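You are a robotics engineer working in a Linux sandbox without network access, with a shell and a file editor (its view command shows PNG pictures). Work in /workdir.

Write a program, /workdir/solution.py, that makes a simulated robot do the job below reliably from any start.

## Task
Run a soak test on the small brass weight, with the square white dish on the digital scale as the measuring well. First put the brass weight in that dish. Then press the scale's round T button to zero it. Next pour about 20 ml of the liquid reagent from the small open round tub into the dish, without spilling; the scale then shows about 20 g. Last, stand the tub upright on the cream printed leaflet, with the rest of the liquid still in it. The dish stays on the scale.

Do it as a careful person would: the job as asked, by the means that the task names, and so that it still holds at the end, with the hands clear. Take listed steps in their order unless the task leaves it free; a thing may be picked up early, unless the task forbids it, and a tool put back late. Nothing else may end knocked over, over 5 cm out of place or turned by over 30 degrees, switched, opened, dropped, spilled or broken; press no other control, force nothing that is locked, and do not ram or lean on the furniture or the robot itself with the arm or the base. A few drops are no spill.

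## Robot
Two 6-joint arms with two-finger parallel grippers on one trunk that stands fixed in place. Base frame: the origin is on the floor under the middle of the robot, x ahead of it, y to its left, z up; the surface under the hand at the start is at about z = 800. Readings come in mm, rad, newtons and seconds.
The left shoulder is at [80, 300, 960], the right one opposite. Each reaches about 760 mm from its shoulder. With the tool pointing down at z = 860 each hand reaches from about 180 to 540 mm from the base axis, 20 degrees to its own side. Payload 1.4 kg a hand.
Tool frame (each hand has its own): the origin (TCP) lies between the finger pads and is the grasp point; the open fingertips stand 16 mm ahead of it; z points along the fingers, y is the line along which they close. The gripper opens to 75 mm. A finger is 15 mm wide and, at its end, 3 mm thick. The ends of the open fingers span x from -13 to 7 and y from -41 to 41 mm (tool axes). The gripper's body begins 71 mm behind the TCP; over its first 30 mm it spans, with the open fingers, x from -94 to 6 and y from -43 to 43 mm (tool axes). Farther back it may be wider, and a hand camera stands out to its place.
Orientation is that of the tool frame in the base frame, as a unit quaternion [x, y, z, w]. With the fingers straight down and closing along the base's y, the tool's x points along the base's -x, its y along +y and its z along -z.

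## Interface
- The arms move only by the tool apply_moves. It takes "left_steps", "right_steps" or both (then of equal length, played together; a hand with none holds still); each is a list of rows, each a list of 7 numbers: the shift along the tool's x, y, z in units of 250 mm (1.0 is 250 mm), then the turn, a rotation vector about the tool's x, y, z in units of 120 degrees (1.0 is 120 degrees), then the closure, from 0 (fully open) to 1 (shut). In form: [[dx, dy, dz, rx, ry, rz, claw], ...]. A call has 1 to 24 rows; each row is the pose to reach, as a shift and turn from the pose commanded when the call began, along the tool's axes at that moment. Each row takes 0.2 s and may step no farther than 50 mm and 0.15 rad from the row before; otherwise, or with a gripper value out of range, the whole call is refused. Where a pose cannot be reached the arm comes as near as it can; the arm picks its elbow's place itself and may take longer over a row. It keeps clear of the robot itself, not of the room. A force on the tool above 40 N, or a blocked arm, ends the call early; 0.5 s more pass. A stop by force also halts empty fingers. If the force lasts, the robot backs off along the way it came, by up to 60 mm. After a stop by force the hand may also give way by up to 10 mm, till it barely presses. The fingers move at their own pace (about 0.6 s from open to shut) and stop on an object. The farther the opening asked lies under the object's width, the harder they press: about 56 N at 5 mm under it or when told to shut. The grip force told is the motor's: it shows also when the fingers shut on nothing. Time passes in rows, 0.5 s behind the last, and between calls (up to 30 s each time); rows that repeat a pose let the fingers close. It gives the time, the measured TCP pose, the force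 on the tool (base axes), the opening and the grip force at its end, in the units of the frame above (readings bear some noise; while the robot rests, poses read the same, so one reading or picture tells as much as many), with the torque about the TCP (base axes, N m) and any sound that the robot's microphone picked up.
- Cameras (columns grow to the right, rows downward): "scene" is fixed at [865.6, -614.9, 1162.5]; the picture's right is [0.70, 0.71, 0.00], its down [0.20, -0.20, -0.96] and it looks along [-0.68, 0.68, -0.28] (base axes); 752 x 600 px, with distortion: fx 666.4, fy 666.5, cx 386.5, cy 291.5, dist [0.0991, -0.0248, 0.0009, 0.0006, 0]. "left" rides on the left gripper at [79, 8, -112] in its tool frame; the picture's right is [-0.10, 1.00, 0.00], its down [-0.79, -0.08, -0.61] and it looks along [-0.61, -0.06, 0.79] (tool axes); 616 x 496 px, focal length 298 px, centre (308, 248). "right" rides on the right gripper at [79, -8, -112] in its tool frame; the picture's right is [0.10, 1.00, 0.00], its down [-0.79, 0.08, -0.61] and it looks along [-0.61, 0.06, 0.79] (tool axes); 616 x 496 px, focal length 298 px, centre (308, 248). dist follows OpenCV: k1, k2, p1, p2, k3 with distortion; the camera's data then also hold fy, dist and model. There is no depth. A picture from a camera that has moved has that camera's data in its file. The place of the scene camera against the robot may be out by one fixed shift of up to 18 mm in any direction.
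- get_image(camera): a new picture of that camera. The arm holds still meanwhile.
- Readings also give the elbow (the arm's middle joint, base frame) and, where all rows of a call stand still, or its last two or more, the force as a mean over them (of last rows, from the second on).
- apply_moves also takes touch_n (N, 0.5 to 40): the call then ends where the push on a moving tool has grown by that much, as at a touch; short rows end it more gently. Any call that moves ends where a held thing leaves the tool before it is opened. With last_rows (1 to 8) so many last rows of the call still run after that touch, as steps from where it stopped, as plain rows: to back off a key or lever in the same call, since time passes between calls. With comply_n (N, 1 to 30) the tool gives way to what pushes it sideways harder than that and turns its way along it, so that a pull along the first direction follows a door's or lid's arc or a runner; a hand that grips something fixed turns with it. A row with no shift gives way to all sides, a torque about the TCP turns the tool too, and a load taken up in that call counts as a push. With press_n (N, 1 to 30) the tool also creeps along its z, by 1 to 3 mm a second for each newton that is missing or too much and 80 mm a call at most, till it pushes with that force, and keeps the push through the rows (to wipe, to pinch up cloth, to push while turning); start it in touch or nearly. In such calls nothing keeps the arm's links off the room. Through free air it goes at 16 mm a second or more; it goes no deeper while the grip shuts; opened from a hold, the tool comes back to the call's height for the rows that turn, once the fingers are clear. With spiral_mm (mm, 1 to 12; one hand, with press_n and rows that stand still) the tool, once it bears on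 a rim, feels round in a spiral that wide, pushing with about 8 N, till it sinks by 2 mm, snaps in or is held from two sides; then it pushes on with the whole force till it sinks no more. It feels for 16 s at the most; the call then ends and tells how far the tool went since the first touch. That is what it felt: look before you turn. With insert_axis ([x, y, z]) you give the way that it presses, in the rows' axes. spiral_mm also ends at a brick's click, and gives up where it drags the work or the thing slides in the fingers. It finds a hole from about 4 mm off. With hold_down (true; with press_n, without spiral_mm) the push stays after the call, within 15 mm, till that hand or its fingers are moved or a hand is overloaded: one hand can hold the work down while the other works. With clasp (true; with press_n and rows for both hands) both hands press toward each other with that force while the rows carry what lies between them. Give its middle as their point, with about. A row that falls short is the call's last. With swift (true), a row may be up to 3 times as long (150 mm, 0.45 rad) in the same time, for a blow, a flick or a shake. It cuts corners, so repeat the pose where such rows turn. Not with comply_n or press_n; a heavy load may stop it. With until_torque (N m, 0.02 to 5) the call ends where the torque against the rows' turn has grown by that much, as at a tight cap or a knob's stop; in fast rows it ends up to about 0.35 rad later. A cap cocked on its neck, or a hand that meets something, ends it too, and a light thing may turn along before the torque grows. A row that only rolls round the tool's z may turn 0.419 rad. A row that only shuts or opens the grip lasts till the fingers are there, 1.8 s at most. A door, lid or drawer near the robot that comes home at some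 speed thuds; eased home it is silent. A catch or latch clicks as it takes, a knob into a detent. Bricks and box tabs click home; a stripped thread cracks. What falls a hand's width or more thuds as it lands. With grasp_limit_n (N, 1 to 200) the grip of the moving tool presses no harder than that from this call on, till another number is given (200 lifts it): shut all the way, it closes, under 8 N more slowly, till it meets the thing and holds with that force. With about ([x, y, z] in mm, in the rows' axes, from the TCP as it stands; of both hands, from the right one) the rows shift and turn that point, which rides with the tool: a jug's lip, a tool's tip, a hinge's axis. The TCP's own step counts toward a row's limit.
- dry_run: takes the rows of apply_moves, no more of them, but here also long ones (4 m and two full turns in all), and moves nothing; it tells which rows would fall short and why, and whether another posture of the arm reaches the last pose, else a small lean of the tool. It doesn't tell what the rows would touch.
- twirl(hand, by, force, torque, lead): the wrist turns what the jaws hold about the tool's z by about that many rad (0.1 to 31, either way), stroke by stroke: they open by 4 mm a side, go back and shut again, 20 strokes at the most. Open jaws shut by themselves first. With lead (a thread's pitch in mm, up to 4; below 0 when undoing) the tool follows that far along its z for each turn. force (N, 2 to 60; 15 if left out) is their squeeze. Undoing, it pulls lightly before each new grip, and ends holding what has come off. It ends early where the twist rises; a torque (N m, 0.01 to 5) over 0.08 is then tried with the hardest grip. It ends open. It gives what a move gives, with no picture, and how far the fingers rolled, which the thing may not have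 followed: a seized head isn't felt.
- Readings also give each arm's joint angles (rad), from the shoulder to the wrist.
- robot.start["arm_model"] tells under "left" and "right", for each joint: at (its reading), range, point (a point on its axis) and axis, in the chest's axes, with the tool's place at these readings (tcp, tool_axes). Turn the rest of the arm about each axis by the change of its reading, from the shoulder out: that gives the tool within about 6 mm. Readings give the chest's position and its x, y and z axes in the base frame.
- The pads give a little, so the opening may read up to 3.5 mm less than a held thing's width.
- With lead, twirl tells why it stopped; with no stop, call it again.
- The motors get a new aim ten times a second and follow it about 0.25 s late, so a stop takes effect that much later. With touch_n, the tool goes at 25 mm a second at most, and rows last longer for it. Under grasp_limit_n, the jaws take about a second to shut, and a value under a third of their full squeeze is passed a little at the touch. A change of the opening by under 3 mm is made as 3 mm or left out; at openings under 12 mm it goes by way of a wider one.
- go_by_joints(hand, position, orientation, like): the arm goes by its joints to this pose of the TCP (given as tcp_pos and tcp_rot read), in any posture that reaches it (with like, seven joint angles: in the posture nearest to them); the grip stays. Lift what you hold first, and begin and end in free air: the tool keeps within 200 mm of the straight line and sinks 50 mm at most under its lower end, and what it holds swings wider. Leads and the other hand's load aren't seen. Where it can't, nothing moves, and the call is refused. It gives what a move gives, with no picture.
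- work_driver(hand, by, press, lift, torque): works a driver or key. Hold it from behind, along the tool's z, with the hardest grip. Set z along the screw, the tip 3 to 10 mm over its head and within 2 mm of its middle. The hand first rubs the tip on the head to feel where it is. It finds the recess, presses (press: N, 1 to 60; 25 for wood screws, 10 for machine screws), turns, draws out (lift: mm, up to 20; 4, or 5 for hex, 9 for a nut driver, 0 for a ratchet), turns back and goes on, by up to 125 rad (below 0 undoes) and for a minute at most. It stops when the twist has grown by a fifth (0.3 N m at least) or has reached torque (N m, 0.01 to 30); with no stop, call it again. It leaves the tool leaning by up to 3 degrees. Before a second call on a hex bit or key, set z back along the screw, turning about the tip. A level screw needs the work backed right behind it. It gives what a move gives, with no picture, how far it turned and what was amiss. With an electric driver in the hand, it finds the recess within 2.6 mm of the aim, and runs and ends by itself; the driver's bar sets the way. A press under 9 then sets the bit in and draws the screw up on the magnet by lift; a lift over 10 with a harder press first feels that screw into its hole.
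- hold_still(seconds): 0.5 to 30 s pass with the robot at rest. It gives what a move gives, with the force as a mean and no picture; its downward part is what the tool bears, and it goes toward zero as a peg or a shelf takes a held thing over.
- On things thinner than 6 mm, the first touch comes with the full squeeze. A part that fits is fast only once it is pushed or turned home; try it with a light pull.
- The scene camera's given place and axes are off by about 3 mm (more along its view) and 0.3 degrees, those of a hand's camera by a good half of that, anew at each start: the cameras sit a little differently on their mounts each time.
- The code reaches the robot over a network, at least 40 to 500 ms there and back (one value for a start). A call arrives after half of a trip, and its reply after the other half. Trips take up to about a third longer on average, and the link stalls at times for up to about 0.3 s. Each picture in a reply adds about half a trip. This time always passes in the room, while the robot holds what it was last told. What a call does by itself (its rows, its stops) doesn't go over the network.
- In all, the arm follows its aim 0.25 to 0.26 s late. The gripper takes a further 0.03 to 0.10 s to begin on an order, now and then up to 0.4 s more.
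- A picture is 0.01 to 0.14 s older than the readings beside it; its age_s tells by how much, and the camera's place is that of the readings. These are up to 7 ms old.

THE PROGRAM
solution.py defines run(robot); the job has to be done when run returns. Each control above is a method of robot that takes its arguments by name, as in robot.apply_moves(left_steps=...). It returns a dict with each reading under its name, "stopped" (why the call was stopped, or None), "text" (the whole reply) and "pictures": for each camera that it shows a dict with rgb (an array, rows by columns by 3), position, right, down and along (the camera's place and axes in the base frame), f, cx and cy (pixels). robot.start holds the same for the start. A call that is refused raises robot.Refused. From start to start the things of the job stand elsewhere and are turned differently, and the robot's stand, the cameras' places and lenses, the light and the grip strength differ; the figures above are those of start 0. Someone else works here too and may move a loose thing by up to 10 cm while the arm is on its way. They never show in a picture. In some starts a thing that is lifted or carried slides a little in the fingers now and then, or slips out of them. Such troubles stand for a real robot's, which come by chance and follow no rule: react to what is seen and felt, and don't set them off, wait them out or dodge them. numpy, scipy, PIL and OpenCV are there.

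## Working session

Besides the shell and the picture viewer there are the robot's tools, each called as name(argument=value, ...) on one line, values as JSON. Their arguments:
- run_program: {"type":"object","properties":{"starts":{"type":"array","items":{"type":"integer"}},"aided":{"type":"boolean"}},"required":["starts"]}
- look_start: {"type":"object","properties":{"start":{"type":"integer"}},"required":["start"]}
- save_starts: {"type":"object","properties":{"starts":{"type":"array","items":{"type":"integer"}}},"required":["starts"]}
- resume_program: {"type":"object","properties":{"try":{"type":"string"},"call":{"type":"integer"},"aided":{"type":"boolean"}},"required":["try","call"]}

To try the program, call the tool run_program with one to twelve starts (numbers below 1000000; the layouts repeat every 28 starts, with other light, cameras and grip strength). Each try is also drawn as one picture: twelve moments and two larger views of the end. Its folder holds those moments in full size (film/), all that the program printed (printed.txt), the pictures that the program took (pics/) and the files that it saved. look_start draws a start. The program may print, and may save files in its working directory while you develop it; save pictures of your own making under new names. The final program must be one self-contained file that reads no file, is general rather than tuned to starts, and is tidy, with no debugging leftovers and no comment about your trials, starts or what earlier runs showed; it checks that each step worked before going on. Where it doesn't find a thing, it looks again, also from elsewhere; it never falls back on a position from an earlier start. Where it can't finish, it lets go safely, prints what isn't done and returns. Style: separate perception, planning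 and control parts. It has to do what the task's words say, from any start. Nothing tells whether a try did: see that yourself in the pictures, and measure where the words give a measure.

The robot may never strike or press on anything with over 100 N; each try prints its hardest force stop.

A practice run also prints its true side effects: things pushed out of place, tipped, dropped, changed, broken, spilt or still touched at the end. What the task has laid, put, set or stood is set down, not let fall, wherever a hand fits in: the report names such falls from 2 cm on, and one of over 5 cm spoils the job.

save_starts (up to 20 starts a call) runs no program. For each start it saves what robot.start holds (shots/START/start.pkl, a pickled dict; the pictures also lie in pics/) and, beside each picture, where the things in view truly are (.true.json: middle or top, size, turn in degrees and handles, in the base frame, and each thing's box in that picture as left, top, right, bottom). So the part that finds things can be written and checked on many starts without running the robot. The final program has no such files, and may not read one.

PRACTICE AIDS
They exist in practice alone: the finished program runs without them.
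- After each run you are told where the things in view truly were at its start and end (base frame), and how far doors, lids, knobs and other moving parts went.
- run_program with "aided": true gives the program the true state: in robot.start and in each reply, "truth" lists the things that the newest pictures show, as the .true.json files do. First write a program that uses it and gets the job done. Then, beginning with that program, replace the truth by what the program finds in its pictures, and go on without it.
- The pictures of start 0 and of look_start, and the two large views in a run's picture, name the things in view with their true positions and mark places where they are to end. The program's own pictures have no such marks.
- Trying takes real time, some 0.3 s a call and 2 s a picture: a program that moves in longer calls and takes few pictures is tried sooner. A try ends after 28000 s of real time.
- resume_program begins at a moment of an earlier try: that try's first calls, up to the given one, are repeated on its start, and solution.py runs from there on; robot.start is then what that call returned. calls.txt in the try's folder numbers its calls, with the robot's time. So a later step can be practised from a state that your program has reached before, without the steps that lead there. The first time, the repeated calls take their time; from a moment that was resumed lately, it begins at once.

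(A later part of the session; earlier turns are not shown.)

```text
truly, at the end (base frame, mm): brass ballast weight middle [360.0, -289.0, 807.0], turned -116.0 degrees; parts dish middle [520.0, -100.0, 829.0], turned 0.0 degrees; kitchen scale tare button middle [555.0, -186.0, 819.0], slid to -0.0 (shut 0.0, open 2.0); ballast tub middle [456.0, 112.0, 829.0], turned -177.0 degrees; instruction leaflet middle [640.0, 140.0, 800.0], its own corners [[528.0, 204.0, 800.0], [543.0, 54.0, 800.0], [752.0, 76.0, 800.0], [737.0, 226.0, 800.0]], 100% lying open; kitchen scale middle [500.0, -100.0, 809.0], turned 0.0 degrees; sticky tab middle [833.0, 228.0, 801.0], turned 8.0 degrees; release card middle [830.0, 250.0, 800.0], turned 8.0 degrees; yellow side fin middle [826.0, 95.0, 801.0], turned 80.0 degrees; sticky tab middle [827.0, 272.0, 801.0], turned 8.0 degrees; pod motor middle [614.0, -414.0, 823.0], turned 0.0 degrees; toothed track middle [610.0, -415.0, 802.0], slid to -0.0 (shut -130.0, open 140.0); yellow side fin middle [944.0, 83.0, 801.0], turned 105.0 degrees
truly, parts that move: kitchen scale tare button slides from 0 (shut) to 2 (open) mm: -0 at the start, -0 to -0 on the way, -0 at the end; toothed track slides from -130 (shut) to 140 (open) mm: -0 at the start, -0 to -0 on the way, -0 at the end; tail left key slides from 0 (shut) to 2 (open) mm: -0 at the start, -0 to -0 on the way, -0 at the end; tail right key slides from 0 (shut) to 2 (open) mm: -0 at the start, -0 to -0 on the way, -0 at the end; pod power switch slides from 0 (shut) to 6 (open) mm: 0 at the start, 0 to 0 on the way, 0 at the end; battery lid turns from 0 (shut) to 105 (open) degrees: -0 at the start, -0 to -0 on the way, -0 at the end; climb key slides from 0 (shut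) to 2 (open) mm: -0 at the start, -0 to -0 on the way, -0 at the end; dive key slides from 0 (shut) to 2 (open) mm: -0 at the start, -0 to -0 on the way, -0 at the end
right t 1.1 cmd [ 393.6 -302.3  964.4] err [ 1.6 -0.2 -5. ] [ 0.   0.7 -0. ] F [-1.8, -1.0, -2.6] w 75.0 0.0 None []
left t 2.2 cmd [397.  302.9 965.5] err [ 0.8 -0.8 -6.4] [-0.   0.6 -0.1] F [0.4, 0.9, -3.4] w 75.0 0.0 None []
right t 3.7 cmd [ 300. -300. 1080.] err [ 1.1 -1.1 -0.5] [-0.1  0.2 -0.2] F [1.2, -0.6, 0.1] w 75.0 0.0 None []
right t 5.3 cmd [ 340. -220. 1110.] err [-1.9 -1.1 -0.7] [-0.3  0.5 -0.3] F [-3.2, -2.0, -3.7] w 75.0 0.0 None []
right t 7.3 cmd [ 446.5 -124.3 1017.2] err [-0.6  0.1  3.9] [ 0.2 -0.2 -0.1] F [-8.2, -5.1, -5.2] w 75.0 0.0 None []
right t 9.2 cmd [ 452.5 -155.6  981. ] err [-0.3 -0.2 -1.3] [-0.3  0.4  0.1] F [9.0, 2.3, 3.1] w 75.0 0.0 None []
right t 11.6 cmd [441.3 -99.4 986.8] err [-0.2 -1.   0.8] [ 0.2 -0.2  0. ] F [-9.1, -4.9, -5.0] w 75.0 0.1 None []
right t 13.7 cmd [ 397.3 -146.7  956.6] err [1.3 1.  1.2] [-0.1  0.1 -0.3] F [3.2, 2.4, 2.0] w 75.0 0.1 None []
right t 15.6 cmd [ 490.9 -195.   921.3] err [-3.6 -0.7  1.9] [ 0.  -0.3 -0.1] F [-8.6, -2.7, -2.8] w 75.0 0.1 None []
right t 17.6 cmd [ 449.9 -199.   938.7] err [ 1.2 -2.3 -2.4] [0.  0.6 0.3] F [5.8, 0.0, 0.7] w 75.0 0.0 None []
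right t 19.5 cmd [ 371.  -288.6  919.4] err [-2.2  0.2  0.8] [ 0.2 -0.1  0.2] F [-0.4, 0.6, -0.5] w 75.0 0.2 None []
right t 21.5 cmd [ 300. -400. 1050.] err [-2.  -2.8 -3.3] [ 0.1  0.6 -0.2] F [-0.2, 0.0, -2.2] w 75.0 0.1 None []
left t 23.2 cmd [ 290.  200. 1080.] err [ 3.2 -0.5 -4.2] [-0.1  0.7 -0.5] F [-1.4, 2.4, -4.2] w 75.0 0.0 None []
left t 24.8 cmd [ 330.  120. 1110.] err [-2.1  3.1  1.2] [0.2 0.5 0.2] F [-3.0, 4.7, -5.9] w 75.0 0.2 None []
left t 26.8 cmd [445.6 117.  969.2] err [-3.9 -2.6  3.1] [-0.4 -0.1 -0.9] F [-6.8, 4.0, -3.3] w 75.0 0.2 None []
left t 28.4 cmd [428.4 125.1 928.5] err [-0.  -1.7 -1.4] [-0.1  0.2 -0.2] F [5.2, -3.1, 1.4] w 75.0 0.0 None []
left t 30.5 cmd [ 422.1  -29.2 1019.3] err [-0.4  4.4  3.7] [-0.1 -0.2  0.3] F [-8.1, 8.6, -6.7] w 75.0 0.0 None []
left t 32.5 cmd [395.6 -57.2 956.6] err [ 0.5  2.4 -4.3] [ 0.4  0.6 -0.1] F [6.3, -7.2, 1.8] w 75.0 0.1 None []
left t 35.0 cmd [456.4   4.1 956.6] err [-2.9  0.4  1.1] [-0.1 -0.2  0.4] F [-5.9, 2.4, -2.6] w 75.0 0.0 None []
left t 37.7 cmd [569.5 159.5 963. ] err [-2.5 -1.9  3.5] [-0.4 -0.6 -0.8] F [-10.5, 2.6, -3.3] w 75.0 0.1 None []
left t 39.3 cmd [567.  160.1 907.3] err [ 1.  -1.8 -2.6] [ 0.   0.4 -0.4] F [7.5, -2.0, 0.4] w 75.0 0.0 None []

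start 104: the program ran to its end; ended at 36 s after 37 calls; force stops 0; side effects: none; picture: runs/006_start104/film.png
truly, at the start (base frame, mm): brass ballast weight middle [464.0, -419.0, 807.0], turned 175.0 degrees; parts dish middle [470.0, -200.0, 829.0], turned 0.0 degrees; kitchen scale tare button middle [505.0, -286.0, 819.0], slid to -0.0 (shut 0.0, open 2.0); ballast tub middle [278.0, -117.0, 829.0], turned 136.0 degrees; instruction leaflet middle [590.0, 40.0, 800.0], its own corners [[478.0, 104.0, 800.0], [493.0, -46.0, 800.0], [702.0, -24.0, 800.0], [687.0, 126.0, 800.0]], 100% lying open; pod power switch middle [557.0, -506.0, 843.0], slid to 0.0 (shut 0.0, open 6.0); pod motor middle [564.0, -514.0, 823.0], turned 0.0 degrees; toothed track middle [560.0, -515.0, 802.0], slid to -0.0 (shut -130.0, open 140.0); sponge middle [690.0, 510.0, 876.0]; sticky tab middle [777.0, 172.0, 801.0], turned 8.0 degrees; release card middle [780.0, 150.0, 800.0], turned 8.0 degrees; sticky tab middle [783.0, 128.0, 801.0], turned 8.0 degrees
truly, at the end (base frame, mm): brass ballast weight middle [464.0, -419.0, 807.0], turned 175.0 degrees; parts dish middle [470.0, -200.0, 829.0], turned 0.0 degrees; kitchen scale tare button middle [505.0, -286.0, 819.0], slid to -0.0 (shut 0.0, open 2.0); ballast tub middle [278.0, -117.0, 829.0], turned 136.0 degrees; instruction leaflet middle [590.0, 40.0, 800.0], its own corners [[478.0, 104.0, 800.0], [493.0, -46.0, 800.0], [702.0, -24.0, 800.0], [687.0, 126.0, 800.0]], 100% lying open; sticky tab middle [783.0, 128.0, 801.0], turned 8.0 degrees; release card middle [780.0, 150.0, 800.0], turned 8.0 degrees; sticky tab middle [777.0, 172.0, 801.0], turned 8.0 degrees; kitchen scale middle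 [450.0, -200.0, 809.0], turned 0.0 degrees; yellow side fin middle [776.0, -5.0, 801.0], turned 80.0 degrees; pod power switch middle [557.0, -506.0, 843.0], slid to 0.0 (shut 0.0, open 6.0); pod motor middle [564.0, -514.0, 823.0], turned 0.0 degrees; toothed track middle [560.0, -515.0, 802.0], slid to -0.0 (shut -130.0, open 140.0); yellow side fin middle [894.0, -17.0, 801.0], turned 105.0 degrees; lid middle [890.0, 290.0, 805.0], turned 0.0 degrees
truly, parts that move: kitchen scale tare button slides from 0 (shut) to 2 (open) mm: -0 at the start, -0 to -0 on the way, -0 at the end; pod power switch slides from 0 (shut) to 6 (open) mm: 0 at the start, 0 to 0 on the way, 0 at the end; toothed track slides from -130 (shut) to 140 (open) mm: -0 at the start, -0 to -0 on the way, -0 at the end; tail left key slides from 0 (shut) to 2 (open) mm: -0 at the start, -0 to -0 on the way, -0 at the end; tail right key slides from 0 (shut) to 2 (open) mm: -0 at the start, -0 to -0 on the way, -0 at the end; battery lid turns from 0 (shut) to 105 (open) degrees: -0 at the start, -0 to -0 on the way, -0 at the end; channel switch slides from 0 (shut) to 8 (open) mm: 8 at the start, 8 to 8 on the way, 8 at the end; remote power switch slides from 0 (shut) to 8 (open) mm: 0 at the start, 0 to 0 on the way, 0 at the end
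right t 1.0 cmd [ 219.4 -615.   962.1] err [-0.8  2.1 -6.2] [ 0.8  0.6 -0. ] F [-0.8, 1.8, -3.1] w 74.9 0.1 None []
left t 2.0 cmd [396.7 298.8 965.4] err [-3.  -0.5 -6.6] [ 0.   0.8 -0. ] F [-2.6, 0.2, -2.8] w 74.9 0.0 None []
right t 4.6 cmd [ 300. -300. 1080.] err [-1.3 -0.2 -1.2] [ 0.1 -0.   0. ] F [2.6, -1.4, 1.8] w 74.9 0.0 None []
right t 6.0 cmd [ 340. -220. 1110.] err [-0.1 -2.2  0.7] [-0.2  0.2 -0.5] F [-3.5, -1.0, -5.8] w 74.9 0.0 None []
right t 7.6 cmd [ 393.1 -214.6 1017.2] err [-0.2  0.6  4.7] [ 0.6 -0.6  0.6] F [-0.4, 0.3, 1.3] w 74.9 0.1 None []
right t 9.2 cmd [ 393.5 -246.4  981. ] err [1.8 0.4 0.3] [-0.3  0.5  0.1] F [1.0, 1.5, 0.9] w 74.9 0.1 None []
right t 11.4 cmd [ 392.3 -189.2  986.8] err [-0.7 -1.4  0.6] [ 0.3 -0.2 -0.2] F [-5.5, -4.1, -4.2] w 74.9 0.1 None []
right t 13.3 cmd [ 340.7 -228.   956.6] err [1.3 1.2 0.4] [-0.2  0.2 -0.1] F [4.1, 2.2, 2.1] w 74.9 0.0 None []
right t 14.9 cmd [ 439.2 -292.8  921.3] err [-1.4  0.8  3. ] [-0.1 -0.4  0. ] F [-5.4, 2.6, -1.7] w 74.9 0.1 None []
right t 16.7 cmd [ 398.3 -287.8  938.7] err [-0.2 -1.  -0.5] [0.3 0.4 0.3] F [5.9, -0.4, 0.9] w 74.9 0.0 None []
right t 18.6 cmd [ 474.5 -422.1  919.4] err [-0.5  2.9  2.8] [ 0.1 -0.5  0.3] F [-9.1, 3.2, -2.5] w 74.9 0.1 None []
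right t 20.6 cmd [ 300. -400. 1050.] err [ 2.6 -1.6  0.3] [-0.3 -0.3 -0.3] F [2.6, 1.0, 2.5] w 74.9 0.1 None []
left t 22.3 cmd [ 290.  200. 1080.] err [ 1.3 -0.1 -4.2] [-0.2  0.6 -0.4] F [-1.8, 1.8, -4.9] w 74.9 0.0 None []
left t 23.7 cmd [ 330.  120. 1110.] err [-2.2  2.7 -0.9] [0.1 0.4 0.3] F [1.1, 0.8, 2.0] w 74.9 0.0 None []
left t 25.9 cmd [ 272.6 -106.8  969.2] err [2.3 1.6 2.4] [-0.1 -0.3  0.5] F [-3.5, 7.1, -5.2] w 74.9 0.0 None []
left t 27.4 cmd [263.9 -90.  928.5] err [ 1.8 -1.5 -1.7] [0.2 0.4 0.7] F [2.9, -5.7, 1.2] w 74.9 0.2 None []
skip [ 450. -200.  818.] 350 50 0
left t 29.2 cmd [ 354.4 -140.1  956.6] err [-3.  -0.8  3.4] [-0.4 -0.2 -0.5] F [-4.6, 6.6, -2.5] w 74.9 0.1 None []
left t 31.5 cmd [424.7 -90.  956.6] err [-2.4  0.   3. ] [-0.3 -0.3  0.4] F [-6.3, 4.5, -2.7] w 74.9 0.1 None []
left t 33.9 cmd [524.3  72.2 963. ] err [-2.1 -0.2  4.5] [-0.3 -0.3 -0.7] F [-11.1, 4.6, -4.4] w 74.9 0.0 None []
left t 35.3 cmd [522.1  73.3 907.3] err [-0.2 -0.2 -1.9] [ 0.3  0.4 -0.2] F [5.4, -2.3, 0.3] w 74.9 0.2 None []

start 105: the program ran to its end; ended at 37 s after 37 calls; force stops 0; side effects: none; picture: runs/006_start105/film.png
truly, at the start (base frame, mm): brass ballast weight middle [307.0, -368.0, 807.0], turned -179.0 degrees; parts dish middle [520.0, -150.0, 829.0], turned 0.0 degrees; kitchen scale tare button middle [555.0, -236.0, 819.0], slid to -0.0 (shut 0.0, open 2.0); ballast tub middle [389.0, 44.0, 829.0], turned 53.0 degrees; instruction leaflet middle [640.0, 90.0, 800.0], its own corners [[528.0, 154.0, 800.0], [543.0, 4.0, 800.0], [752.0, 26.0, 800.0], [737.0, 176.0, 800.0]], 100% lying open; kitchen scale middle [500.0, -150.0, 809.0], turned 0.0 degrees; pod motor middle [614.0, -464.0, 823.0], turned 0.0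 degrees; toothed track middle [610.0, -465.0, 802.0], slid to -0.0 (shut -130.0, open 140.0); tail lead middle [734.0, -446.0, 804.0]; tail left key middle [808.0, -362.0, 831.0], slid to -0.0 (shut 0.0, open 2.0); sponge middle [740.0, 560.0, 876.0]; tail right key middle [830.0, -362.0, 831.0], slid to -0.0 (shut 0.0, open 2.0); sticky tab middle [827.0, 222.0, 801.0], turned 8.0 degrees
truly, at the end (base frame, mm): brass ballast weight middle [307.0, -368.0, 807.0], turned -179.0 degrees; parts dish middle [520.0, -150.0, 829.0], turned 0.0 degrees; kitchen scale tare button middle [555.0, -236.0, 819.0], slid to -0.0 (shut 0.0, open 2.0); ballast tub middle [389.0, 44.0, 829.0], turned 53.0 degrees; instruction leaflet middle [640.0, 90.0, 800.0], its own corners [[528.0, 154.0, 800.0], [543.0, 4.0, 800.0], [752.0, 26.0, 800.0], [737.0, 176.0, 800.0]], 100% lying open; kitchen scale middle [500.0, -150.0, 809.0], turned 0.0 degrees; sticky tab middle [833.0, 178.0, 801.0], turned 8.0 degrees; release card middle [830.0, 200.0, 800.0], turned 8.0 degrees; yellow side fin middle [826.0, 45.0, 801.0], turned 80.0 degrees; sticky tab middle [827.0, 222.0, 801.0], turned 8.0 degrees; pod motor middle [614.0, -464.0, 823.0], turned 0.0 degrees; toothed track middle [610.0, -465.0, 802.0], slid to -0.0 (shut -130.0, open 140.0); yellow side fin middle [944.0, 33.0, 801.0], turned 105.0 degrees
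truly, parts that move: kitchen scale tare button slides from 0 (shut) to 2 (open) mm: -0 at the start, -0 to -0 on the way, -0 at the end; toothed track slides from -130 (shut) to 140 (open) mm: -0 at the start, -0 to -0 on the way, -0 at the end; tail left key slides from 0 (shut) to 2 (open) mm: -0 at the start, -0 to -0 on the way, -0 at the end; tail right key slides from 0 (shut) to 2 (open) mm: -0 at the start, -0 to -0 on the way, -0 at the end; pod power switch slides from 0 (shut) to 6 (open) mm: 0 at the start, 0 to 0 on the way, 0 at the end; battery lid turns from 0 (shut) to 105 (open) degrees: -0 at the start, -0 to -0 on the way, -0 at the end; climb key slides from 0 (shut) to 2 (open) mm: -0 at the start, -0 to -0 on the way, -0 at the end; dive key slides from 0 (shut) to 2 (open) mm: -0 at the start, -0 to -0 on the way, -0 at the end
right t 1.1 cmd [ 397.6 -299.4  964.6] err [-1.3  0.8 -2.6] [-0.   1.   0.1] F [-3.8, -0.3, -2.5] w 75.0 0.2 None []
left t 2.2 cmd [397.3 302.1 965.5] err [-4.6  0.2 -4.9] [0.  0.8 0. ] F [-4.5, -0.5, -3.1] w 75.0 0.0 None []
right t 3.7 cmd [ 300. -300. 1080.] err [ 0.  -1.4 -0.9] [-0.2  0.6  0.1] F [1.7, -0.1, 0.2] w 75.0 0.0 None []
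right t 5.3 cmd [ 340. -220. 1110.] err [-2.2 -3.6  1.2] [-0.2  0.6 -0.4] F [-4.0, -1.7, -5.2] w 75.0 0.1 None []
right t 7.1 cmd [ 444.4 -168.9 1017.2] err [-1.4 -0.7  0.4] [0.3 0.1 0. ] F [-3.2, -1.9, -1.4] w 75.0 0.0 None []
right t 8.9 cmd [ 447.2 -200.6  981. ] err [ 0.6  1.  -2. ] [-0.2  0.9  0.1] F [4.0, 0.8, 2.7] w 75.0 0.0 None []
right t 11.3 cmd [ 441.7 -143.7  986.8] err [-0.1 -0.5  2.9] [ 0.4 -0.3  0.2] F [-8.1, -4.3, -3.5] w 75.0 0.1 None []
right t 13.3 cmd [ 393.2 -186.4  956.6] err [-0.6  3.5 -0.1] [-0.   0.3 -0. ] F [3.7, 3.1, 1.8] w 75.0 0.1 None []
right t 15.2 cmd [ 490.  -243.9  921.3] err [-0.6  0.3  0.4] [ 0.1 -0.3 -0.2] F [-9.5, -0.5, -2.7] w 75.0 0.1 None []
right t 17.3 cmd [ 448.8 -243.4  938.7] err [ 0.6 -0.2 -3.1] [0.2 0.7 0.4] F [5.5, -0.6, 2.9] w 75.0 0.1 None []
right t 19.3 cmd [ 317.6 -370.9  919.4] err [ 2.7 -0.9  0.5] [ 0.2 -0.5 -0.1] F [0.6, -0.2, -0.2] w 75.0 0.0 None []
right t 21.1 cmd [ 300. -400. 1050.] err [-2.4  0.7 -5.1] [ 0.1  0.9 -0.3] F [3.2, 0.0, 0.3] w 75.0 0.0 None []
left t 22.8 cmd [ 290.  200. 1080.] err [ 0.9  2.  -5.4] [ 0.1  0.8 -0. ] F [0.8, 0.5, -2.5] w 75.0 0.1 None []
left t 24.4 cmd [ 330.  120. 1110.] err [ 0.5  3.6 -1.7] [0.1 0.3 0.2] F [1.2, 1.7, 1.9] w 75.0 0.0 None []
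left t 26.4 cmd [379.9  51.1 969.2] err [-0.6  4.8  1. ] [0.  0.1 0. ] F [-5.6, 5.3, -2.8] w 75.0 0.0 None []
left t 28.0 cmd [364.9  62.7 928.5] err [ 2.2  0.7 -0.3] [0.4 0.4 0.1] F [4.0, -3.4, 0.7] w 75.0 0.1 None []
skip [ 500. -150.  818.] 350 50 0
left t 30.1 cmd [ 398.3 -101.2  956.6] err [0.3 1.6 3.4] [-0.3  0.  -0.2] F [3.5, -3.1, 2.1] w 75.0 0.0 None []
left t 32.5 cmd [462.6 -43.5 956.6] err [-0.2 -0.7  2.2] [-0.2 -0.1  0.1] F [-8.8, 5.4, -3.5] w 75.0 0.0 None []
left t 35.1 cmd [571.2 114.9 963. ] err [-2.1 -6.2  5.1] [-0.5 -1.  -1.9] F [-4.6, 3.0, 0.3] w 75.0 0.1 None []
left t 36.7 cmd [568.8 115.8 907.3] err [-2.8 -5.7 -6.4] [ 0.2  0.5 -1.3] F [6.7, -2.5, 0.9] w 75.0 0.0 None []

start 106: the program ran to its end; ended at 36 s after 35 calls; force stops 0; side effects: none; picture: runs/006_start106/film.png
truly, at the start (base frame, mm): brass ballast weight middle [369.0, -298.0, 807.0], turned -110.0 degrees; parts dish middle [520.0, -200.0, 829.0], turned 0.0 degrees; kitchen scale tare button middle [555.0, -286.0, 819.0], slid to -0.0 (shut 0.0, open 2.0); ballast tub middle [355.0, 24.0, 829.0], turned -106.0 degrees; instruction leaflet middle [640.0, 40.0, 800.0], its own corners [[528.0, 104.0, 800.0], [543.0, -46.0, 800.0], [752.0, -24.0, 800.0], [737.0, 126.0, 800.0]], 100% lying open; kitchen scale middle [500.0, -200.0, 809.0], turned 0.0 degrees; pod motor middle [614.0, -514.0, 823.0], turned 0.0 degrees; toothed track middle [610.0, -515.0, 802.0], slid to -0.0 (shut -130.0, open 140.0); tail lead middle [734.0, -496.0, 804.0]; sponge middle [740.0, 510.0, 876.0]
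truly, at the end (base frame, mm): brass ballast weight middle [369.0, -298.0, 807.0], turned -110.0 degrees; parts dish middle [520.0, -200.0, 829.0], turned 0.0 degrees; kitchen scale tare button middle [555.0, -286.0, 819.0], slid to -0.0 (shut 0.0, open 2.0); ballast tub middle [355.0, 24.0, 829.0], turned -106.0 degrees; instruction leaflet middle [640.0, 40.0, 800.0], its own corners [[528.0, 104.0, 800.0], [543.0, -46.0, 800.0], [752.0, -24.0, 800.0], [737.0, 126.0, 800.0]], 100% lying open; kitchen scale middle [500.0, -200.0, 809.0], turned 0.0 degrees; sticky tab middle [833.0, 128.0, 801.0], turned 8.0 degrees; release card middle [830.0, 150.0, 800.0], turned 8.0 degrees; sticky tab middle [827.0, 172.0, 801.0], turned 8.0 degrees; yellow side fin middle [826.0, -5.0, 801.0], turned 80.0 degrees; pod motor middle [614.0, -514.0, 823.0], turned 0.0 degrees; toothed track middle [610.0, -515.0, 802.0], slid to -0.0 (shut -130.0, open 140.0); yellow side fin middle [944.0, -17.0, 801.0], turned 105.0 degrees; lid middle [940.0, 290.0, 805.0], turned 0.0 degrees
truly, parts that move: kitchen scale tare button slides from 0 (shut) to 2 (open) mm: -0 at the start, -0 to -0 on the way, -0 at the end; toothed track slides from -130 (shut) to 140 (open) mm: -0 at the start, -0 to -0 on the way, -0 at the end; tail left key slides from 0 (shut) to 2 (open) mm: -0 at the start, -0 to -0 on the way, -0 at the end; tail right key slides from 0 (shut) to 2 (open) mm: -0 at the start, -0 to -0 on the way, -0 at the end; battery lid turns from 0 (shut) to 105 (open) degrees: -0 at the start, -0 to -0 on the way, -0 at the end; dive key slides from 0 (shut) to 2 (open) mm: -0 at the start, -0 to -0 on the way, -0 at the end; channel switch slides from 0 (shut) to 8 (open)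 mm: 8 at the start, 8 to 8 on the way, 8 at the end; remote power switch slides from 0 (shut) to 8 (open) mm: 0 at the start, 0 to 0 on the way, 0 at the end
right t 1.1 cmd [ 396.9 -298.3  964.5] err [-1.1 -0.8 -5.1] [-0.   0.9 -0.1] F [-4.6, 1.6, -3.0] w 75.0 0.1 None []
left t 2.2 cmd [395.3 300.  969.7] err [-1.5  0.6 -4.2] [0.  0.8 0. ] F [-3.2, -0.7, -2.4] w 75.0 0.1 None []
right t 3.6 cmd [ 300. -300. 1080.] err [ 0.7  0.3 -2. ] [0.2 0.4 0.3] F [0.9, -1.9, -0.8] w 75.0 0.1 None []
right t 5.2 cmd [ 340. -220. 1110.] err [-2.7 -2.7 -0.3] [-0.2  0.5 -0.7] F [-4.3, -2.4, -5.0] w 75.0 0.1 None []
right t 7.1 cmd [ 442.7 -213.  1017.2] err [-3.3  1.5  0.8] [0.1 0.4 0.8] F [-8.7, -1.2, -4.3] w 75.0 0.0 None []
right t 9.1 cmd [ 442.2 -244.8  981. ] err [ 0.6  0.7 -2.8] [-0.4  0.8 -0.4] F [6.0, 1.0, 3.1] w 75.0 0.0 None []
right t 11.5 cmd [ 442.7 -187.6  986.8] err [-1.5 -0.8  1.1] [ 0.5 -0.1  0. ] F [-5.9, -2.9, -2.7] w 75.0 0.1 None []
right t 13.5 cmd [ 390.  -225.   956.6] err [ 0.9  0.6 -0.3] [-0.2  0.5 -0.4] F [5.4, 1.5, 1.9] w 75.0 0.0 None []
right t 15.4 cmd [ 489.1 -292.7  921.3] err [-1.8 -0.2  1. ] [-0.2 -0.1 -0.1] F [-9.3, 0.5, -2.2] w 75.0 0.0 None []
right t 17.5 cmd [ 448.3 -287.6  938.7] err [-0.1 -1.1 -2.6] [0.2 0.5 0.4] F [-0.8, -1.4, -1.5] w 75.0 0.1 None []
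right t 19.4 cmd [ 380.  -297.9  919.4] err [-0.9  1.6  0.9] [-0.  -0.1  0.2] F [-5.0, 0.0, -1.7] w 75.0 0.1 None []
right t 21.4 cmd [ 300. -400. 1050.] err [-0.4  0.7 -3.7] [-0.3  0.8 -0.2] F [-1.9, 2.4, -4.2] w 75.0 0.0 None []
left t 23.1 cmd [ 290.  200. 1080.] err [ 1.4 -0.5 -4.9] [-0.1  0.8 -0.5] F [-0.1, 1.0, -3.0] w 75.0 0.0 None []
left t 24.7 cmd [ 330.  120. 1110.] err [-1.8  2.2 -1. ] [-0.1  0.5  0.2] F [-4.6, 2.8, -6.4] w 75.0 0.1 None []
left t 26.8 cmd [346.6  31.9 969.2] err [-0.6  3.9  0.8] [ 0.4  0.  -0. ] F [-6.8, 6.9, -2.8] w 75.0 0.0 None []
left t 28.4 cmd [332.7  44.8 928.5] err [ 2.2 -1.1 -1.2] [0.2 0.4 0. ] F [6.1, -5.1, 1.3] w 75.0 0.1 None []
skip [ 500. -200.  818.] 350 50 0
left t 30.7 cmd [ 401.  -145.9  956.6] err [-0.2  0.   5.1] [-0.3 -0.  -0.5] F [0.3, -0.2, -0.2] w 75.0 0.0 None []
left t 33.1 cmd [468.2 -91.7 956.6] err [-1.  -0.2  4.7] [-0.3 -0.6  0.2] F [0.2, -1.1, 0.5] w 75.0 0.1 None []
skip [640.  40. 800.] 300 50 0
left t 35.5 cmd [570.9  71.  907.3] err [ 0.4 -2.2  2.7] [ 0.1 -0.4 -0.4] F [-1.9, 0.0, 0.5] w 75.0 0.1 None []

start 107: the program ran to its end; ended at 32 s after 35 calls; force stops 0; side effects: none; picture: runs/006_start107/film.png
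truly, at the start (base frame, mm): brass ballast weight middle [436.0, -397.0, 807.0], turned 98.0 degrees; parts dish middle [520.0, -150.0, 829.0], turned 0.0 degrees; kitchen scale tare button middle [555.0, -236.0, 819.0], slid to -0.0 (shut 0.0, open 2.0); ballast tub middle [477.0, 153.0, 829.0], turned -79.0 degrees; instruction leaflet middle [640.0, 90.0, 800.0], its own corners [[528.0, 154.0, 800.0], [543.0, 4.0, 800.0], [752.0, 26.0, 800.0], [737.0, 176.0, 800.0]], 100% lying open; kitchen scale middle [500.0, -150.0, 809.0], turned 0.0 degrees; toothed track middle [610.0, -465.0, 802.0], slid to -0.0 (shut -130.0, open 140.0); sponge middle [740.0, 560.0, 876.0]; sticky tab middle [827.0, 222.0, 801.0], turned 8.0 degrees
truly, at the end (base frame, mm): brass ballast weight middle [436.0, -397.0, 807.0], turned 98.0 degrees; parts dish middle [520.0, -150.0, 829.0], turned 0.0 degrees; kitchen scale tare button middle [555.0, -236.0, 819.0], slid to -0.0 (shut 0.0, open 2.0); ballast tub middle [477.0, 153.0, 829.0], turned -79.0 degrees; instruction leaflet middle [640.0, 90.0, 800.0], its own corners [[528.0, 154.0, 800.0], [543.0, 4.0, 800.0], [752.0, 26.0, 800.0], [737.0, 176.0, 800.0]], 100% lying open; kitchen scale middle [500.0, -150.0, 809.0], turned 0.0 degrees; sticky tab middle [833.0, 178.0, 801.0], turned 8.0 degrees; release card middle [830.0, 200.0, 800.0], turned 8.0 degrees; yellow side fin middle [826.0, 45.0, 801.0], turned 80.0 degrees; sticky tab middle [827.0, 222.0, 801.0], turned 8.0 degrees; pod motor middle [614.0, -464.0, 823.0], turned 0.0 degrees; toothed track middle [610.0, -465.0, 802.0], slid to -0.0 (shut -130.0, open 140.0); yellow side fin middle [944.0, 33.0, 801.0], turned 105.0 degrees
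truly, parts that move: kitchen scale tare button slides from 0 (shut) to 2 (open) mm: -0 at the start, -0 to -0 on the way, -0 at the end; toothed track slides from -130 (shut) to 140 (open) mm: -0 at the start, -0 to -0 on the way, -0 at the end; tail left key slides from 0 (shut) to 2 (open) mm: -0 at the start, -0 to -0 on the way, -0 at the end; tail right key slides from 0 (shut) to 2 (open) mm: -0 at the start, -0 to -0 on the way, -0 at the end; battery lid turns from 0 (shut) to 105 (open) degrees: -0 at the start, -0 to -0 on the way, -0 at the end; climb key slides from 0 (shut) to 2 (open) mm: -0 at the start, -0 to -0 on the way, -0 at the end; dive key slides from 0 (shut) to 2 (open) mm: -0 at the start, -0 to -0 on the way, -0 at the end; channel switch slides from 0 (shut) to 8 (open) mm: 8 at the start, 8 to 8 on the way, 8 at the end
right t 1.0 cmd [ 397.  -302.7  964.8] err [-0.5  0.4 -6.5] [-0.   0.9 -0. ] F [-1.8, -0.4, -3.2] w 75.0 0.0 None []
left t 2.0 cmd [396.6 299.7 965.6] err [-2.  -0.7 -5.4] [-0.1  0.8 -0.1] F [-1.5, 0.1, -2.7] w 75.0 0.0 None []
right t 3.4 cmd [ 300. -300. 1080.] err [ 0.6 -0.8 -2.5] [-0.1  0.4 -0. ] F [-2.1, -0.5, -3.5] w 75.0 0.2 None []
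right t 4.8 cmd [ 340. -220. 1110.] err [-2.9 -3.5 -0.7] [-0.1  0.6 -0.7] F [-2.8, -1.1, -4.3] w 75.0 0.0 None []
right t 6.3 cmd [ 444.4 -168.9 1017.2] err [ 0.1 -0.6  0.8] [ 0.1 -0.1  0.2] F [-7.2, -2.5, -5.1] w 75.0 0.0 None []
right t 7.9 cmd [ 447.2 -200.6  981. ] err [ 1.3  0.7 -2.3] [-0.1  0.6 -0.3] F [5.9, 1.7, 1.7] w 75.0 0.0 None []
right t 10.1 cmd [ 441.7 -143.7  986.8] err [ 0.3 -1.7  1.6] [ 0.1 -0.2  0.3] F [-8.9, -4.3, -4.7] w 75.0 0.0 None []
right t 11.8 cmd [ 393.2 -186.4  956.6] err [ 1.1  1.5 -1.1] [-0.2  0.3 -0.2] F [5.7, 1.9, 2.7] w 75.0 0.1 None []
right t 13.4 cmd [ 490.  -243.9  921.3] err [-0.1  0.6  1.5] [-0.2 -0.4 -0. ] F [-6.5, 0.3, -0.8] w 75.0 0.0 None []
right t 15.1 cmd [ 448.8 -243.4  938.7] err [ 1.1 -0.8 -2.9] [0.  0.6 0.2] F [6.8, 1.9, 1.5] w 75.0 0.0 None []
right t 16.9 cmd [ 446.6 -399.7  919.4] err [1.  1.7 2. ] [ 0.1 -0.4  0.2] F [-8.1, 2.6, -2.3] w 75.0 0.0 None []
right t 18.7 cmd [ 300. -400. 1050.] err [ 2.6 -0.3  0.9] [-0.7 -0.4 -0.2] F [0.9, 0.8, -0.1] w 75.0 0.1 None []
left t 20.4 cmd [ 290.  200. 1080.] err [ 1.3  0.6 -5. ] [-0.1  0.5 -0.1] F [-1.1, 1.5, -3.8] w 75.0 0.1 None []
left t 21.7 cmd [ 330.  120. 1110.] err [-2.   2.3 -1.6] [-0.   0.1  0.1] F [-4.7, 3.9, -5.4] w 75.0 0.0 None []
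left t 23.6 cmd [466.1 156.8 969.2] err [-2.   0.6  1.7] [-0.3 -0.3 -0.4] F [-9.6, 3.5, -2.8] w 75.0 0.1 None []
left t 25.0 cmd [448.2 163.1 928.5] err [ 1.3  0.1 -2.6] [-0.   0.4 -0.2] F [5.6, -0.8, 1.5] w 75.0 0.1 None []
skip [ 500. -150.  818.] 350 50 0
left t 27.2 cmd [ 398.3 -101.2  956.6] err [-0.5  1.3  2.9] [-0.6 -0.3 -0.2] F [-4.2, 7.0, -1.5] w 75.0 0.0 None []
left t 29.3 cmd [462.6 -43.5 956.6] err [ 0.4 -1.   4.6] [-0.4 -0.5  0.3] F [3.4, -3.7, 1.9] w 75.0 0.1 None []
skip [640.  90. 800.] 300 50 0
left t 31.5 cmd [568.8 115.8 907.3] err [-0.6 -1.5  6.8] [-0.4 -0.6 -0.4] F [-4.0, 1.1, 0.8] w 75.0 0.1 None []

start 108: the program ran to its end; ended at 33 s after 37 calls; force stops 0; side effects: none; picture: runs/006_start108/film.png
truly, at the start (base frame, mm): brass ballast weight middle [342.0, -254.0, 807.0], turned -157.0 degrees; parts dish middle [520.0, -150.0, 829.0], turned 0.0 degrees; kitchen scale tare button middle [555.0, -236.0, 819.0], slid to -0.0 (shut 0.0, open 2.0); ballast tub middle [390.0, 117.0, 829.0], turned 135.0 degrees; instruction leaflet middle [640.0, 90.0, 800.0], its own corners [[528.0, 154.0, 800.0], [543.0, 4.0, 800.0], [752.0, 26.0, 800.0], [737.0, 176.0, 800.0]], 100% lying open; kitchen scale middle [500.0, -150.0, 809.0], turned 0.0 degrees; toothed track middle [610.0, -465.0, 802.0], slid to -0.0 (shut -130.0, open 140.0); sponge middle [740.0, 560.0, 876.0]
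truly, at the end (base frame, mm): brass ballast weight middle [342.0, -254.0, 807.0], turned -157.0 degrees; parts dish middle [520.0, -150.0, 829.0], turned 0.0 degrees; kitchen scale tare button middle [555.0, -236.0, 819.0], slid to -0.0 (shut 0.0, open 2.0); ballast tub middle [390.0, 117.0, 829.0], turned 135.0 degrees; instruction leaflet middle [640.0, 90.0, 800.0], its own corners [[528.0, 154.0, 800.0], [543.0, 4.0, 800.0], [752.0, 26.0, 800.0], [737.0, 176.0, 800.0]], 100% lying open; kitchen scale middle [500.0, -150.0, 809.0], turned 0.0 degrees; sticky tab middle [833.0, 178.0, 801.0], turned 8.0 degrees; release card middle [830.0, 200.0, 800.0], turned 8.0 degrees; sticky tab middle [827.0, 222.0, 801.0], turned 8.0 degrees; yellow side fin middle [826.0, 45.0, 801.0], turned 80.0 degrees; pod motor middle [614.0, -464.0, 823.0], turned 0.0 degrees; toothed track middle [610.0, -465.0, 802.0], slid to -0.0 (shut -130.0, open 140.0); yellow side fin middle [944.0, 33.0, 801.0], turned 105.0 degrees
truly, parts that move: kitchen scale tare button slides from 0 (shut) to 2 (open) mm: -0 at the start, -0 to -0 on the way, -0 at the end; toothed track slides from -130 (shut) to 140 (open) mm: -0 at the start, -0 to -0 on the way, -0 at the end; tail left key slides from 0 (shut) to 2 (open) mm: -0 at the start, -0 to -0 on the way, -0 at the end; tail right key slides from 0 (shut) to 2 (open) mm: -0 at the start, -0 to -0 on the way, -0 at the end; battery lid turns from 0 (shut) to 105 (open) degrees: -0 at the start, -0 to -0 on the way, -0 at the end; dive key slides from 0 (shut) to 2 (open) mm: -0 at the start, -0 to -0 on the way, -0 at the end; channel switch slides from 0 (shut) to 8 (open) mm: 8 at the start, 8 to 8 on the way, 8 at the end; remote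 power switch slides from 0 (shut) to 8 (open) mm: 0 at the start, 0 to 0 on the way, 0 at the end
right t 1.0 cmd [ 398.  -302.9  964.7] err [-2.1  0.2 -8.1] [-0.   0.8  0.1] F [-3.2, 0.3, -2.3] w 75.1 0.0 None []
left t 2.0 cmd [395.9 300.  966.8] err [ 1.2  0.8 -3.3] [0.  0.8 0. ] F [2.1, -1.5, -1.8] w 75.1 0.0 None []
right t 3.4 cmd [ 300. -300. 1080.] err [ 0.1  1.2 -3.1] [-0.2  0.8  0.3] F [-0.6, -1.5, -3.7] w 75.1 0.1 None []
right t 4.8 cmd [ 340. -220. 1110.] err [-0.9 -1.3 -1.4] [-0.5  0.3 -0.6] F [-1.6, -2.1, -3.3] w 75.1 0.0 None []
right t 6.4 cmd [ 444.4 -168.9 1017.2] err [-1.5 -0.6 -0.6] [ 0.3 -0.   0.3] F [-8.4, -4.1, -4.6] w 75.1 0.2 None []
right t 7.9 cmd [ 447.2 -200.6  981. ] err [-0.1  0.5 -2.6] [-0.7  0.6 -0.3] F [5.3, 1.6, 2.4] w 75.1 0.0 None []
right t 10.1 cmd [ 441.7 -143.7  986.8] err [-0.7  0.8  2.1] [ 0.5 -0.3  0.2] F [-5.9, -4.3, -3.9] w 75.1 0.0 None []
right t 11.8 cmd [ 393.2 -186.4  956.6] err [ 0.   2.2 -2.1] [-0.2  0.4 -0.2] F [3.9, 2.7, 1.7] w 75.1 0.0 None []
right t 13.4 cmd [ 490.  -243.9  921.3] err [-2.7  2.3  2.1] [-0.  -0.3 -0.3] F [-10.7, -0.7, -2.3] w 75.1 0.0 None []
right t 15.2 cmd [ 448.8 -243.4  938.7] err [-0.1 -0.1 -3.5] [0.1 0.8 0.2] F [5.3, 0.3, 1.0] w 75.1 0.1 None []
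right t 16.8 cmd [ 352.8 -252.2  919.4] err [-0.4  0.9  2.2] [ 0.3 -0.5  0.1] F [-5.7, -1.7, -1.6] w 75.1 0.0 None []
right t 18.7 cmd [ 300. -400. 1050.] err [-1.2 -0.6 -3.8] [ 0.1  0.6 -0.3] F [1.0, 0.8, -0.7] w 75.1 0.0 None []
left t 20.3 cmd [ 290.  200. 1080.] err [ 1.2 -3.8 -4.2] [ 0.1  0.7 -0.3] F [0.2, 0.2, -4.2] w 75.1 0.0 None []
left t 21.7 cmd [ 330.  120. 1110.] err [-3.1  0.5 -3.1] [-0.1  0.5  0.3] F [-4.2, 3.9, -5.6] w 75.1 0.1 None []
left t 23.3 cmd [379.9 122.6 969.2] err [-1.9 -1.7  2.4] [-0.  -0.4 -0.4] F [1.0, -0.8, 2.2] w 75.1 0.0 None []
left t 24.6 cmd [363.3 131.8 928.5] err [-0.5 -3.  -1.3] [ 0.1  0.6 -0.2] F [5.2, -2.3, 1.4] w 75.1 0.1 None []
skip [ 500. -150.  818.] 350 50 0
left t 26.6 cmd [ 398.3 -101.2  956.6] err [1.4 2.5 3.3] [-0.3 -0.2 -0.2] F [-5.4, 7.9, -2.7] w 75.1 0.1 None []
left t 28.8 cmd [462.6 -43.5 956.6] err [-0.4 -0.1  1.9] [-0.2 -0.5  0.3] F [-3.0, 1.1, 0.0] w 75.1 0.1 None []
left t 31.6 cmd [571.2 114.9 963. ] err [-1.5 -1.1  7.2] [-0.2 -0.9 -0.4] F [-1.6, 0.7, 1.2] w 75.1 0.2 None []
left t 32.9 cmd [568.8 115.8 907.3] err [ 0.3 -1.   3.8] [-0.2 -0.6 -0.1] F [-1.2, 0.6, -0.5] w 75.1 0.1 None []

start 109: the program ran to its end; ended at 37 s after 37 calls; force stops 0; side effects: none; picture: runs/006_start109/film.png
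truly, at the start (base frame, mm): brass ballast weight middle [350.0, -350.0, 807.0], turned -114.0 degrees; parts dish middle [520.0, -150.0, 829.0], turned 0.0 degrees; kitchen scale tare button middle [555.0, -236.0, 819.0], slid to -0.0 (shut 0.0, open 2.0); ballast tub middle [379.0, 129.0, 829.0], turned 42.0 degrees; instruction leaflet middle [640.0, 90.0, 800.0], its own corners [[528.0, 154.0, 800.0], [543.0, 4.0, 800.0], [752.0, 26.0, 800.0], [737.0, 176.0, 800.0]], 100% lying open; kitchen scale middle [500.0, -150.0, 809.0], turned 0.0 degrees; toothed track middle [610.0, -465.0, 802.0], slid to -0.0 (shut -130.0, open 140.0); sponge middle [740.0, 560.0, 876.0]; sticky tab middle [827.0, 222.0, 801.0], turned 8.0 degrees
truly, at the end (base frame, mm): brass ballast weight middle [350.0, -350.0, 807.0], turned -114.0 degrees; parts dish middle [520.0, -150.0, 829.0], turned 0.0 degrees; kitchen scale tare button middle [555.0, -236.0, 819.0], slid to -0.0 (shut 0.0, open 2.0); ballast tub middle [379.0, 129.0, 829.0], turned 42.0 degrees; instruction leaflet middle [640.0, 90.0, 800.0], its own corners [[528.0, 154.0, 800.0], [543.0, 4.0, 800.0], [752.0, 26.0, 800.0], [737.0, 176.0, 800.0]], 100% lying open; sticky tab middle [833.0, 178.0, 801.0], turned 8.0 degrees; release card middle [830.0, 200.0, 800.0], turned 8.0 degrees; sticky tab middle [827.0, 222.0, 801.0], turned 8.0 degrees; yellow side fin middle [826.0, 45.0, 801.0], turned 80.0 degrees; kitchen scale middle [500.0, -150.0, 809.0], turned 0.0 degrees; pod motor middle [614.0, -464.0, 823.0], turned 0.0 degrees; yellow side fin middle [944.0, 33.0, 801.0], turned 105.0 degrees; toothed track middle [610.0, -465.0, 802.0], slid to -0.0 (shut -130.0, open 140.0); lid middle [940.0, 340.0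, 805.0], turned 0.0 degrees; yellow tail fin middle [880.0, -190.0, 803.0], turned 0.0 degrees
truly, parts that move: kitchen scale tare button slides from 0 (shut) to 2 (open) mm: -0 at the start, -0 to -0 on the way, -0 at the end; toothed track slides from -130 (shut) to 140 (open) mm: -0 at the start, -0 to -0 on the way, -0 at the end; tail left key slides from 0 (shut) to 2 (open) mm: -0 at the start, -0 to -0 on the way, -0 at the end; tail right key slides from 0 (shut) to 2 (open) mm: -0 at the start, -0 to -0 on the way, -0 at the end; battery lid turns from 0 (shut) to 105 (open) degrees: -0 at the start, -0 to -0 on the way, -0 at the end; climb key slides from 0 (shut) to 2 (open) mm: -0 at the start, -0 to -0 on the way, -0 at the end; dive key slides from 0 (shut) to 2 (open) mm: -0 at the start, -0 to -0 on the way, -0 at the end; channel switch slides from 0 (shut) to 8 (open) mm: 8 at the start, 8 to 8 on the way, 8 at the end
right t 1.1 cmd [ 395.4 -299.2  964.3] err [-0.3  0.4 -4.3] [-0.   0.8  0.1] F [-2.5, 0.6, -3.6] w 75.1 0.0 None []
left t 2.1 cmd [398.6 299.8 964.8] err [-1.9  0.6 -5.6] [0.1 0.8 0. ] F [0.2, -0.6, -2.2] w 75.1 0.1 None []
right t 3.6 cmd [ 300. -300. 1080.] err [ 2.3 -0.8 -2.6] [0.1 0.4 0. ] F [-0.1, 0.4, -1.8] w 75.1 0.0 None []
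right t 5.2 cmd [ 340. -220. 1110.] err [-1.5 -1.8 -1.5] [-0.   0.5 -0.4] F [-3.9, -3.1, -6.7] w 75.1 0.0 None []
right t 7.2 cmd [ 444.4 -168.9 1017.2] err [-1.6 -2.9 -1.5] [0.1 0.4 0. ] F [-9.0, -3.2, -5.3] w 75.1 0.1 None []
right t 8.9 cmd [ 447.2 -200.6  981. ] err [ 0.7  1.3 -3.4] [-0.2  0.7 -0.2] F [0.3, -0.1, 0.2] w 75.1 0.2 None []
right t 11.3 cmd [ 441.7 -143.7  986.8] err [-0.3 -0.9  2.4] [ 0.2 -0.3  0.3] F [-2.6, -3.1, -2.2] w 75.1 0.1 None []
right t 13.2 cmd [ 393.2 -186.4  956.6] err [1.1 1.8 0.1] [ 0.1  0.2 -0.1] F [3.8, 1.9, 2.2] w 75.1 0.1 None []
right t 15.0 cmd [ 490.  -243.9  921.3] err [-1.1  1.7  2.3] [-0.2 -0.4 -0.2] F [-7.6, 0.9, -2.3] w 75.1 0.1 None []
right t 17.1 cmd [ 448.8 -243.4  938.7] err [ 0.7  0.5 -2.2] [-0.   0.8  0.3] F [7.3, -0.3, 1.3] w 75.1 0.1 None []
right t 19.1 cmd [ 360.8 -351.9  919.4] err [ 0.2 -0.2  0.6] [ 0.2 -0.2  0.2] F [-0.1, 1.1, -0.6] w 75.1 0.2 None []
right t 20.8 cmd [ 300. -400. 1050.] err [ 1.4  0.6 -4.1] [ 0.1  0.6 -0.3] F [0.6, 1.7, -3.4] w 75.1 0.1 None []
left t 22.5 cmd [ 290.  200. 1080.] err [ 2.2 -0.2 -3.2] [ 0.   0.3 -0. ] F [1.7, -1.1, 1.8] w 75.1 0.0 None []
left t 24.1 cmd [ 330.  120. 1110.] err [-1.1  1.6 -1.6] [0.5 0.2 0.2] F [-4.1, 3.7, -5.9] w 75.1 0.1 None []
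left t 25.9 cmd [368.8 134.5 969.2] err [-0.7 -2.7  1.6] [-0.4 -0.3 -0.5] F [-2.3, 1.6, 0.5] w 75.1 0.1 None []
left t 27.5 cmd [352.1 143.4 928.5] err [-1.4 -0.6 -0.4] [ 0.4  0.5 -0. ] F [-0.4, -1.4, -0.6] w 75.1 0.0 None []
skip [ 500. -150.  818.] 350 50 0
left t 29.9 cmd [ 398.3 -101.1  956.6] err [-0.5  1.9  4.1] [-0.4 -0.3 -0.4] F [-4.0, 9.2, -2.3] w 75.1 0.1 None []
left t 32.2 cmd [462.6 -43.5 956.6] err [-0.1  0.6  1.8] [-0.2 -0.3  0.4] F [-3.8, 0.7, 0.0] w 75.1 0.1 None []
left t 35.0 cmd [571.2 114.9 963. ] err [ 1.4 -3.3  8. ] [-0.8 -1.8 -0.5] F [-8.5, 2.9, -1.4] w 75.1 0.1 None []
left t 36.5 cmd [568.8 115.8 907.3] err [ -0.7  -0.9 -10.1] [ 0.8  1.6 -0.3] F [8.9, -3.2, -0.4] w 75.1 0.1 None []

start 110: the program ran to its end; ended at 37 s after 37 calls; force stops 0; side effects: none; picture: runs/006_start110/film.png
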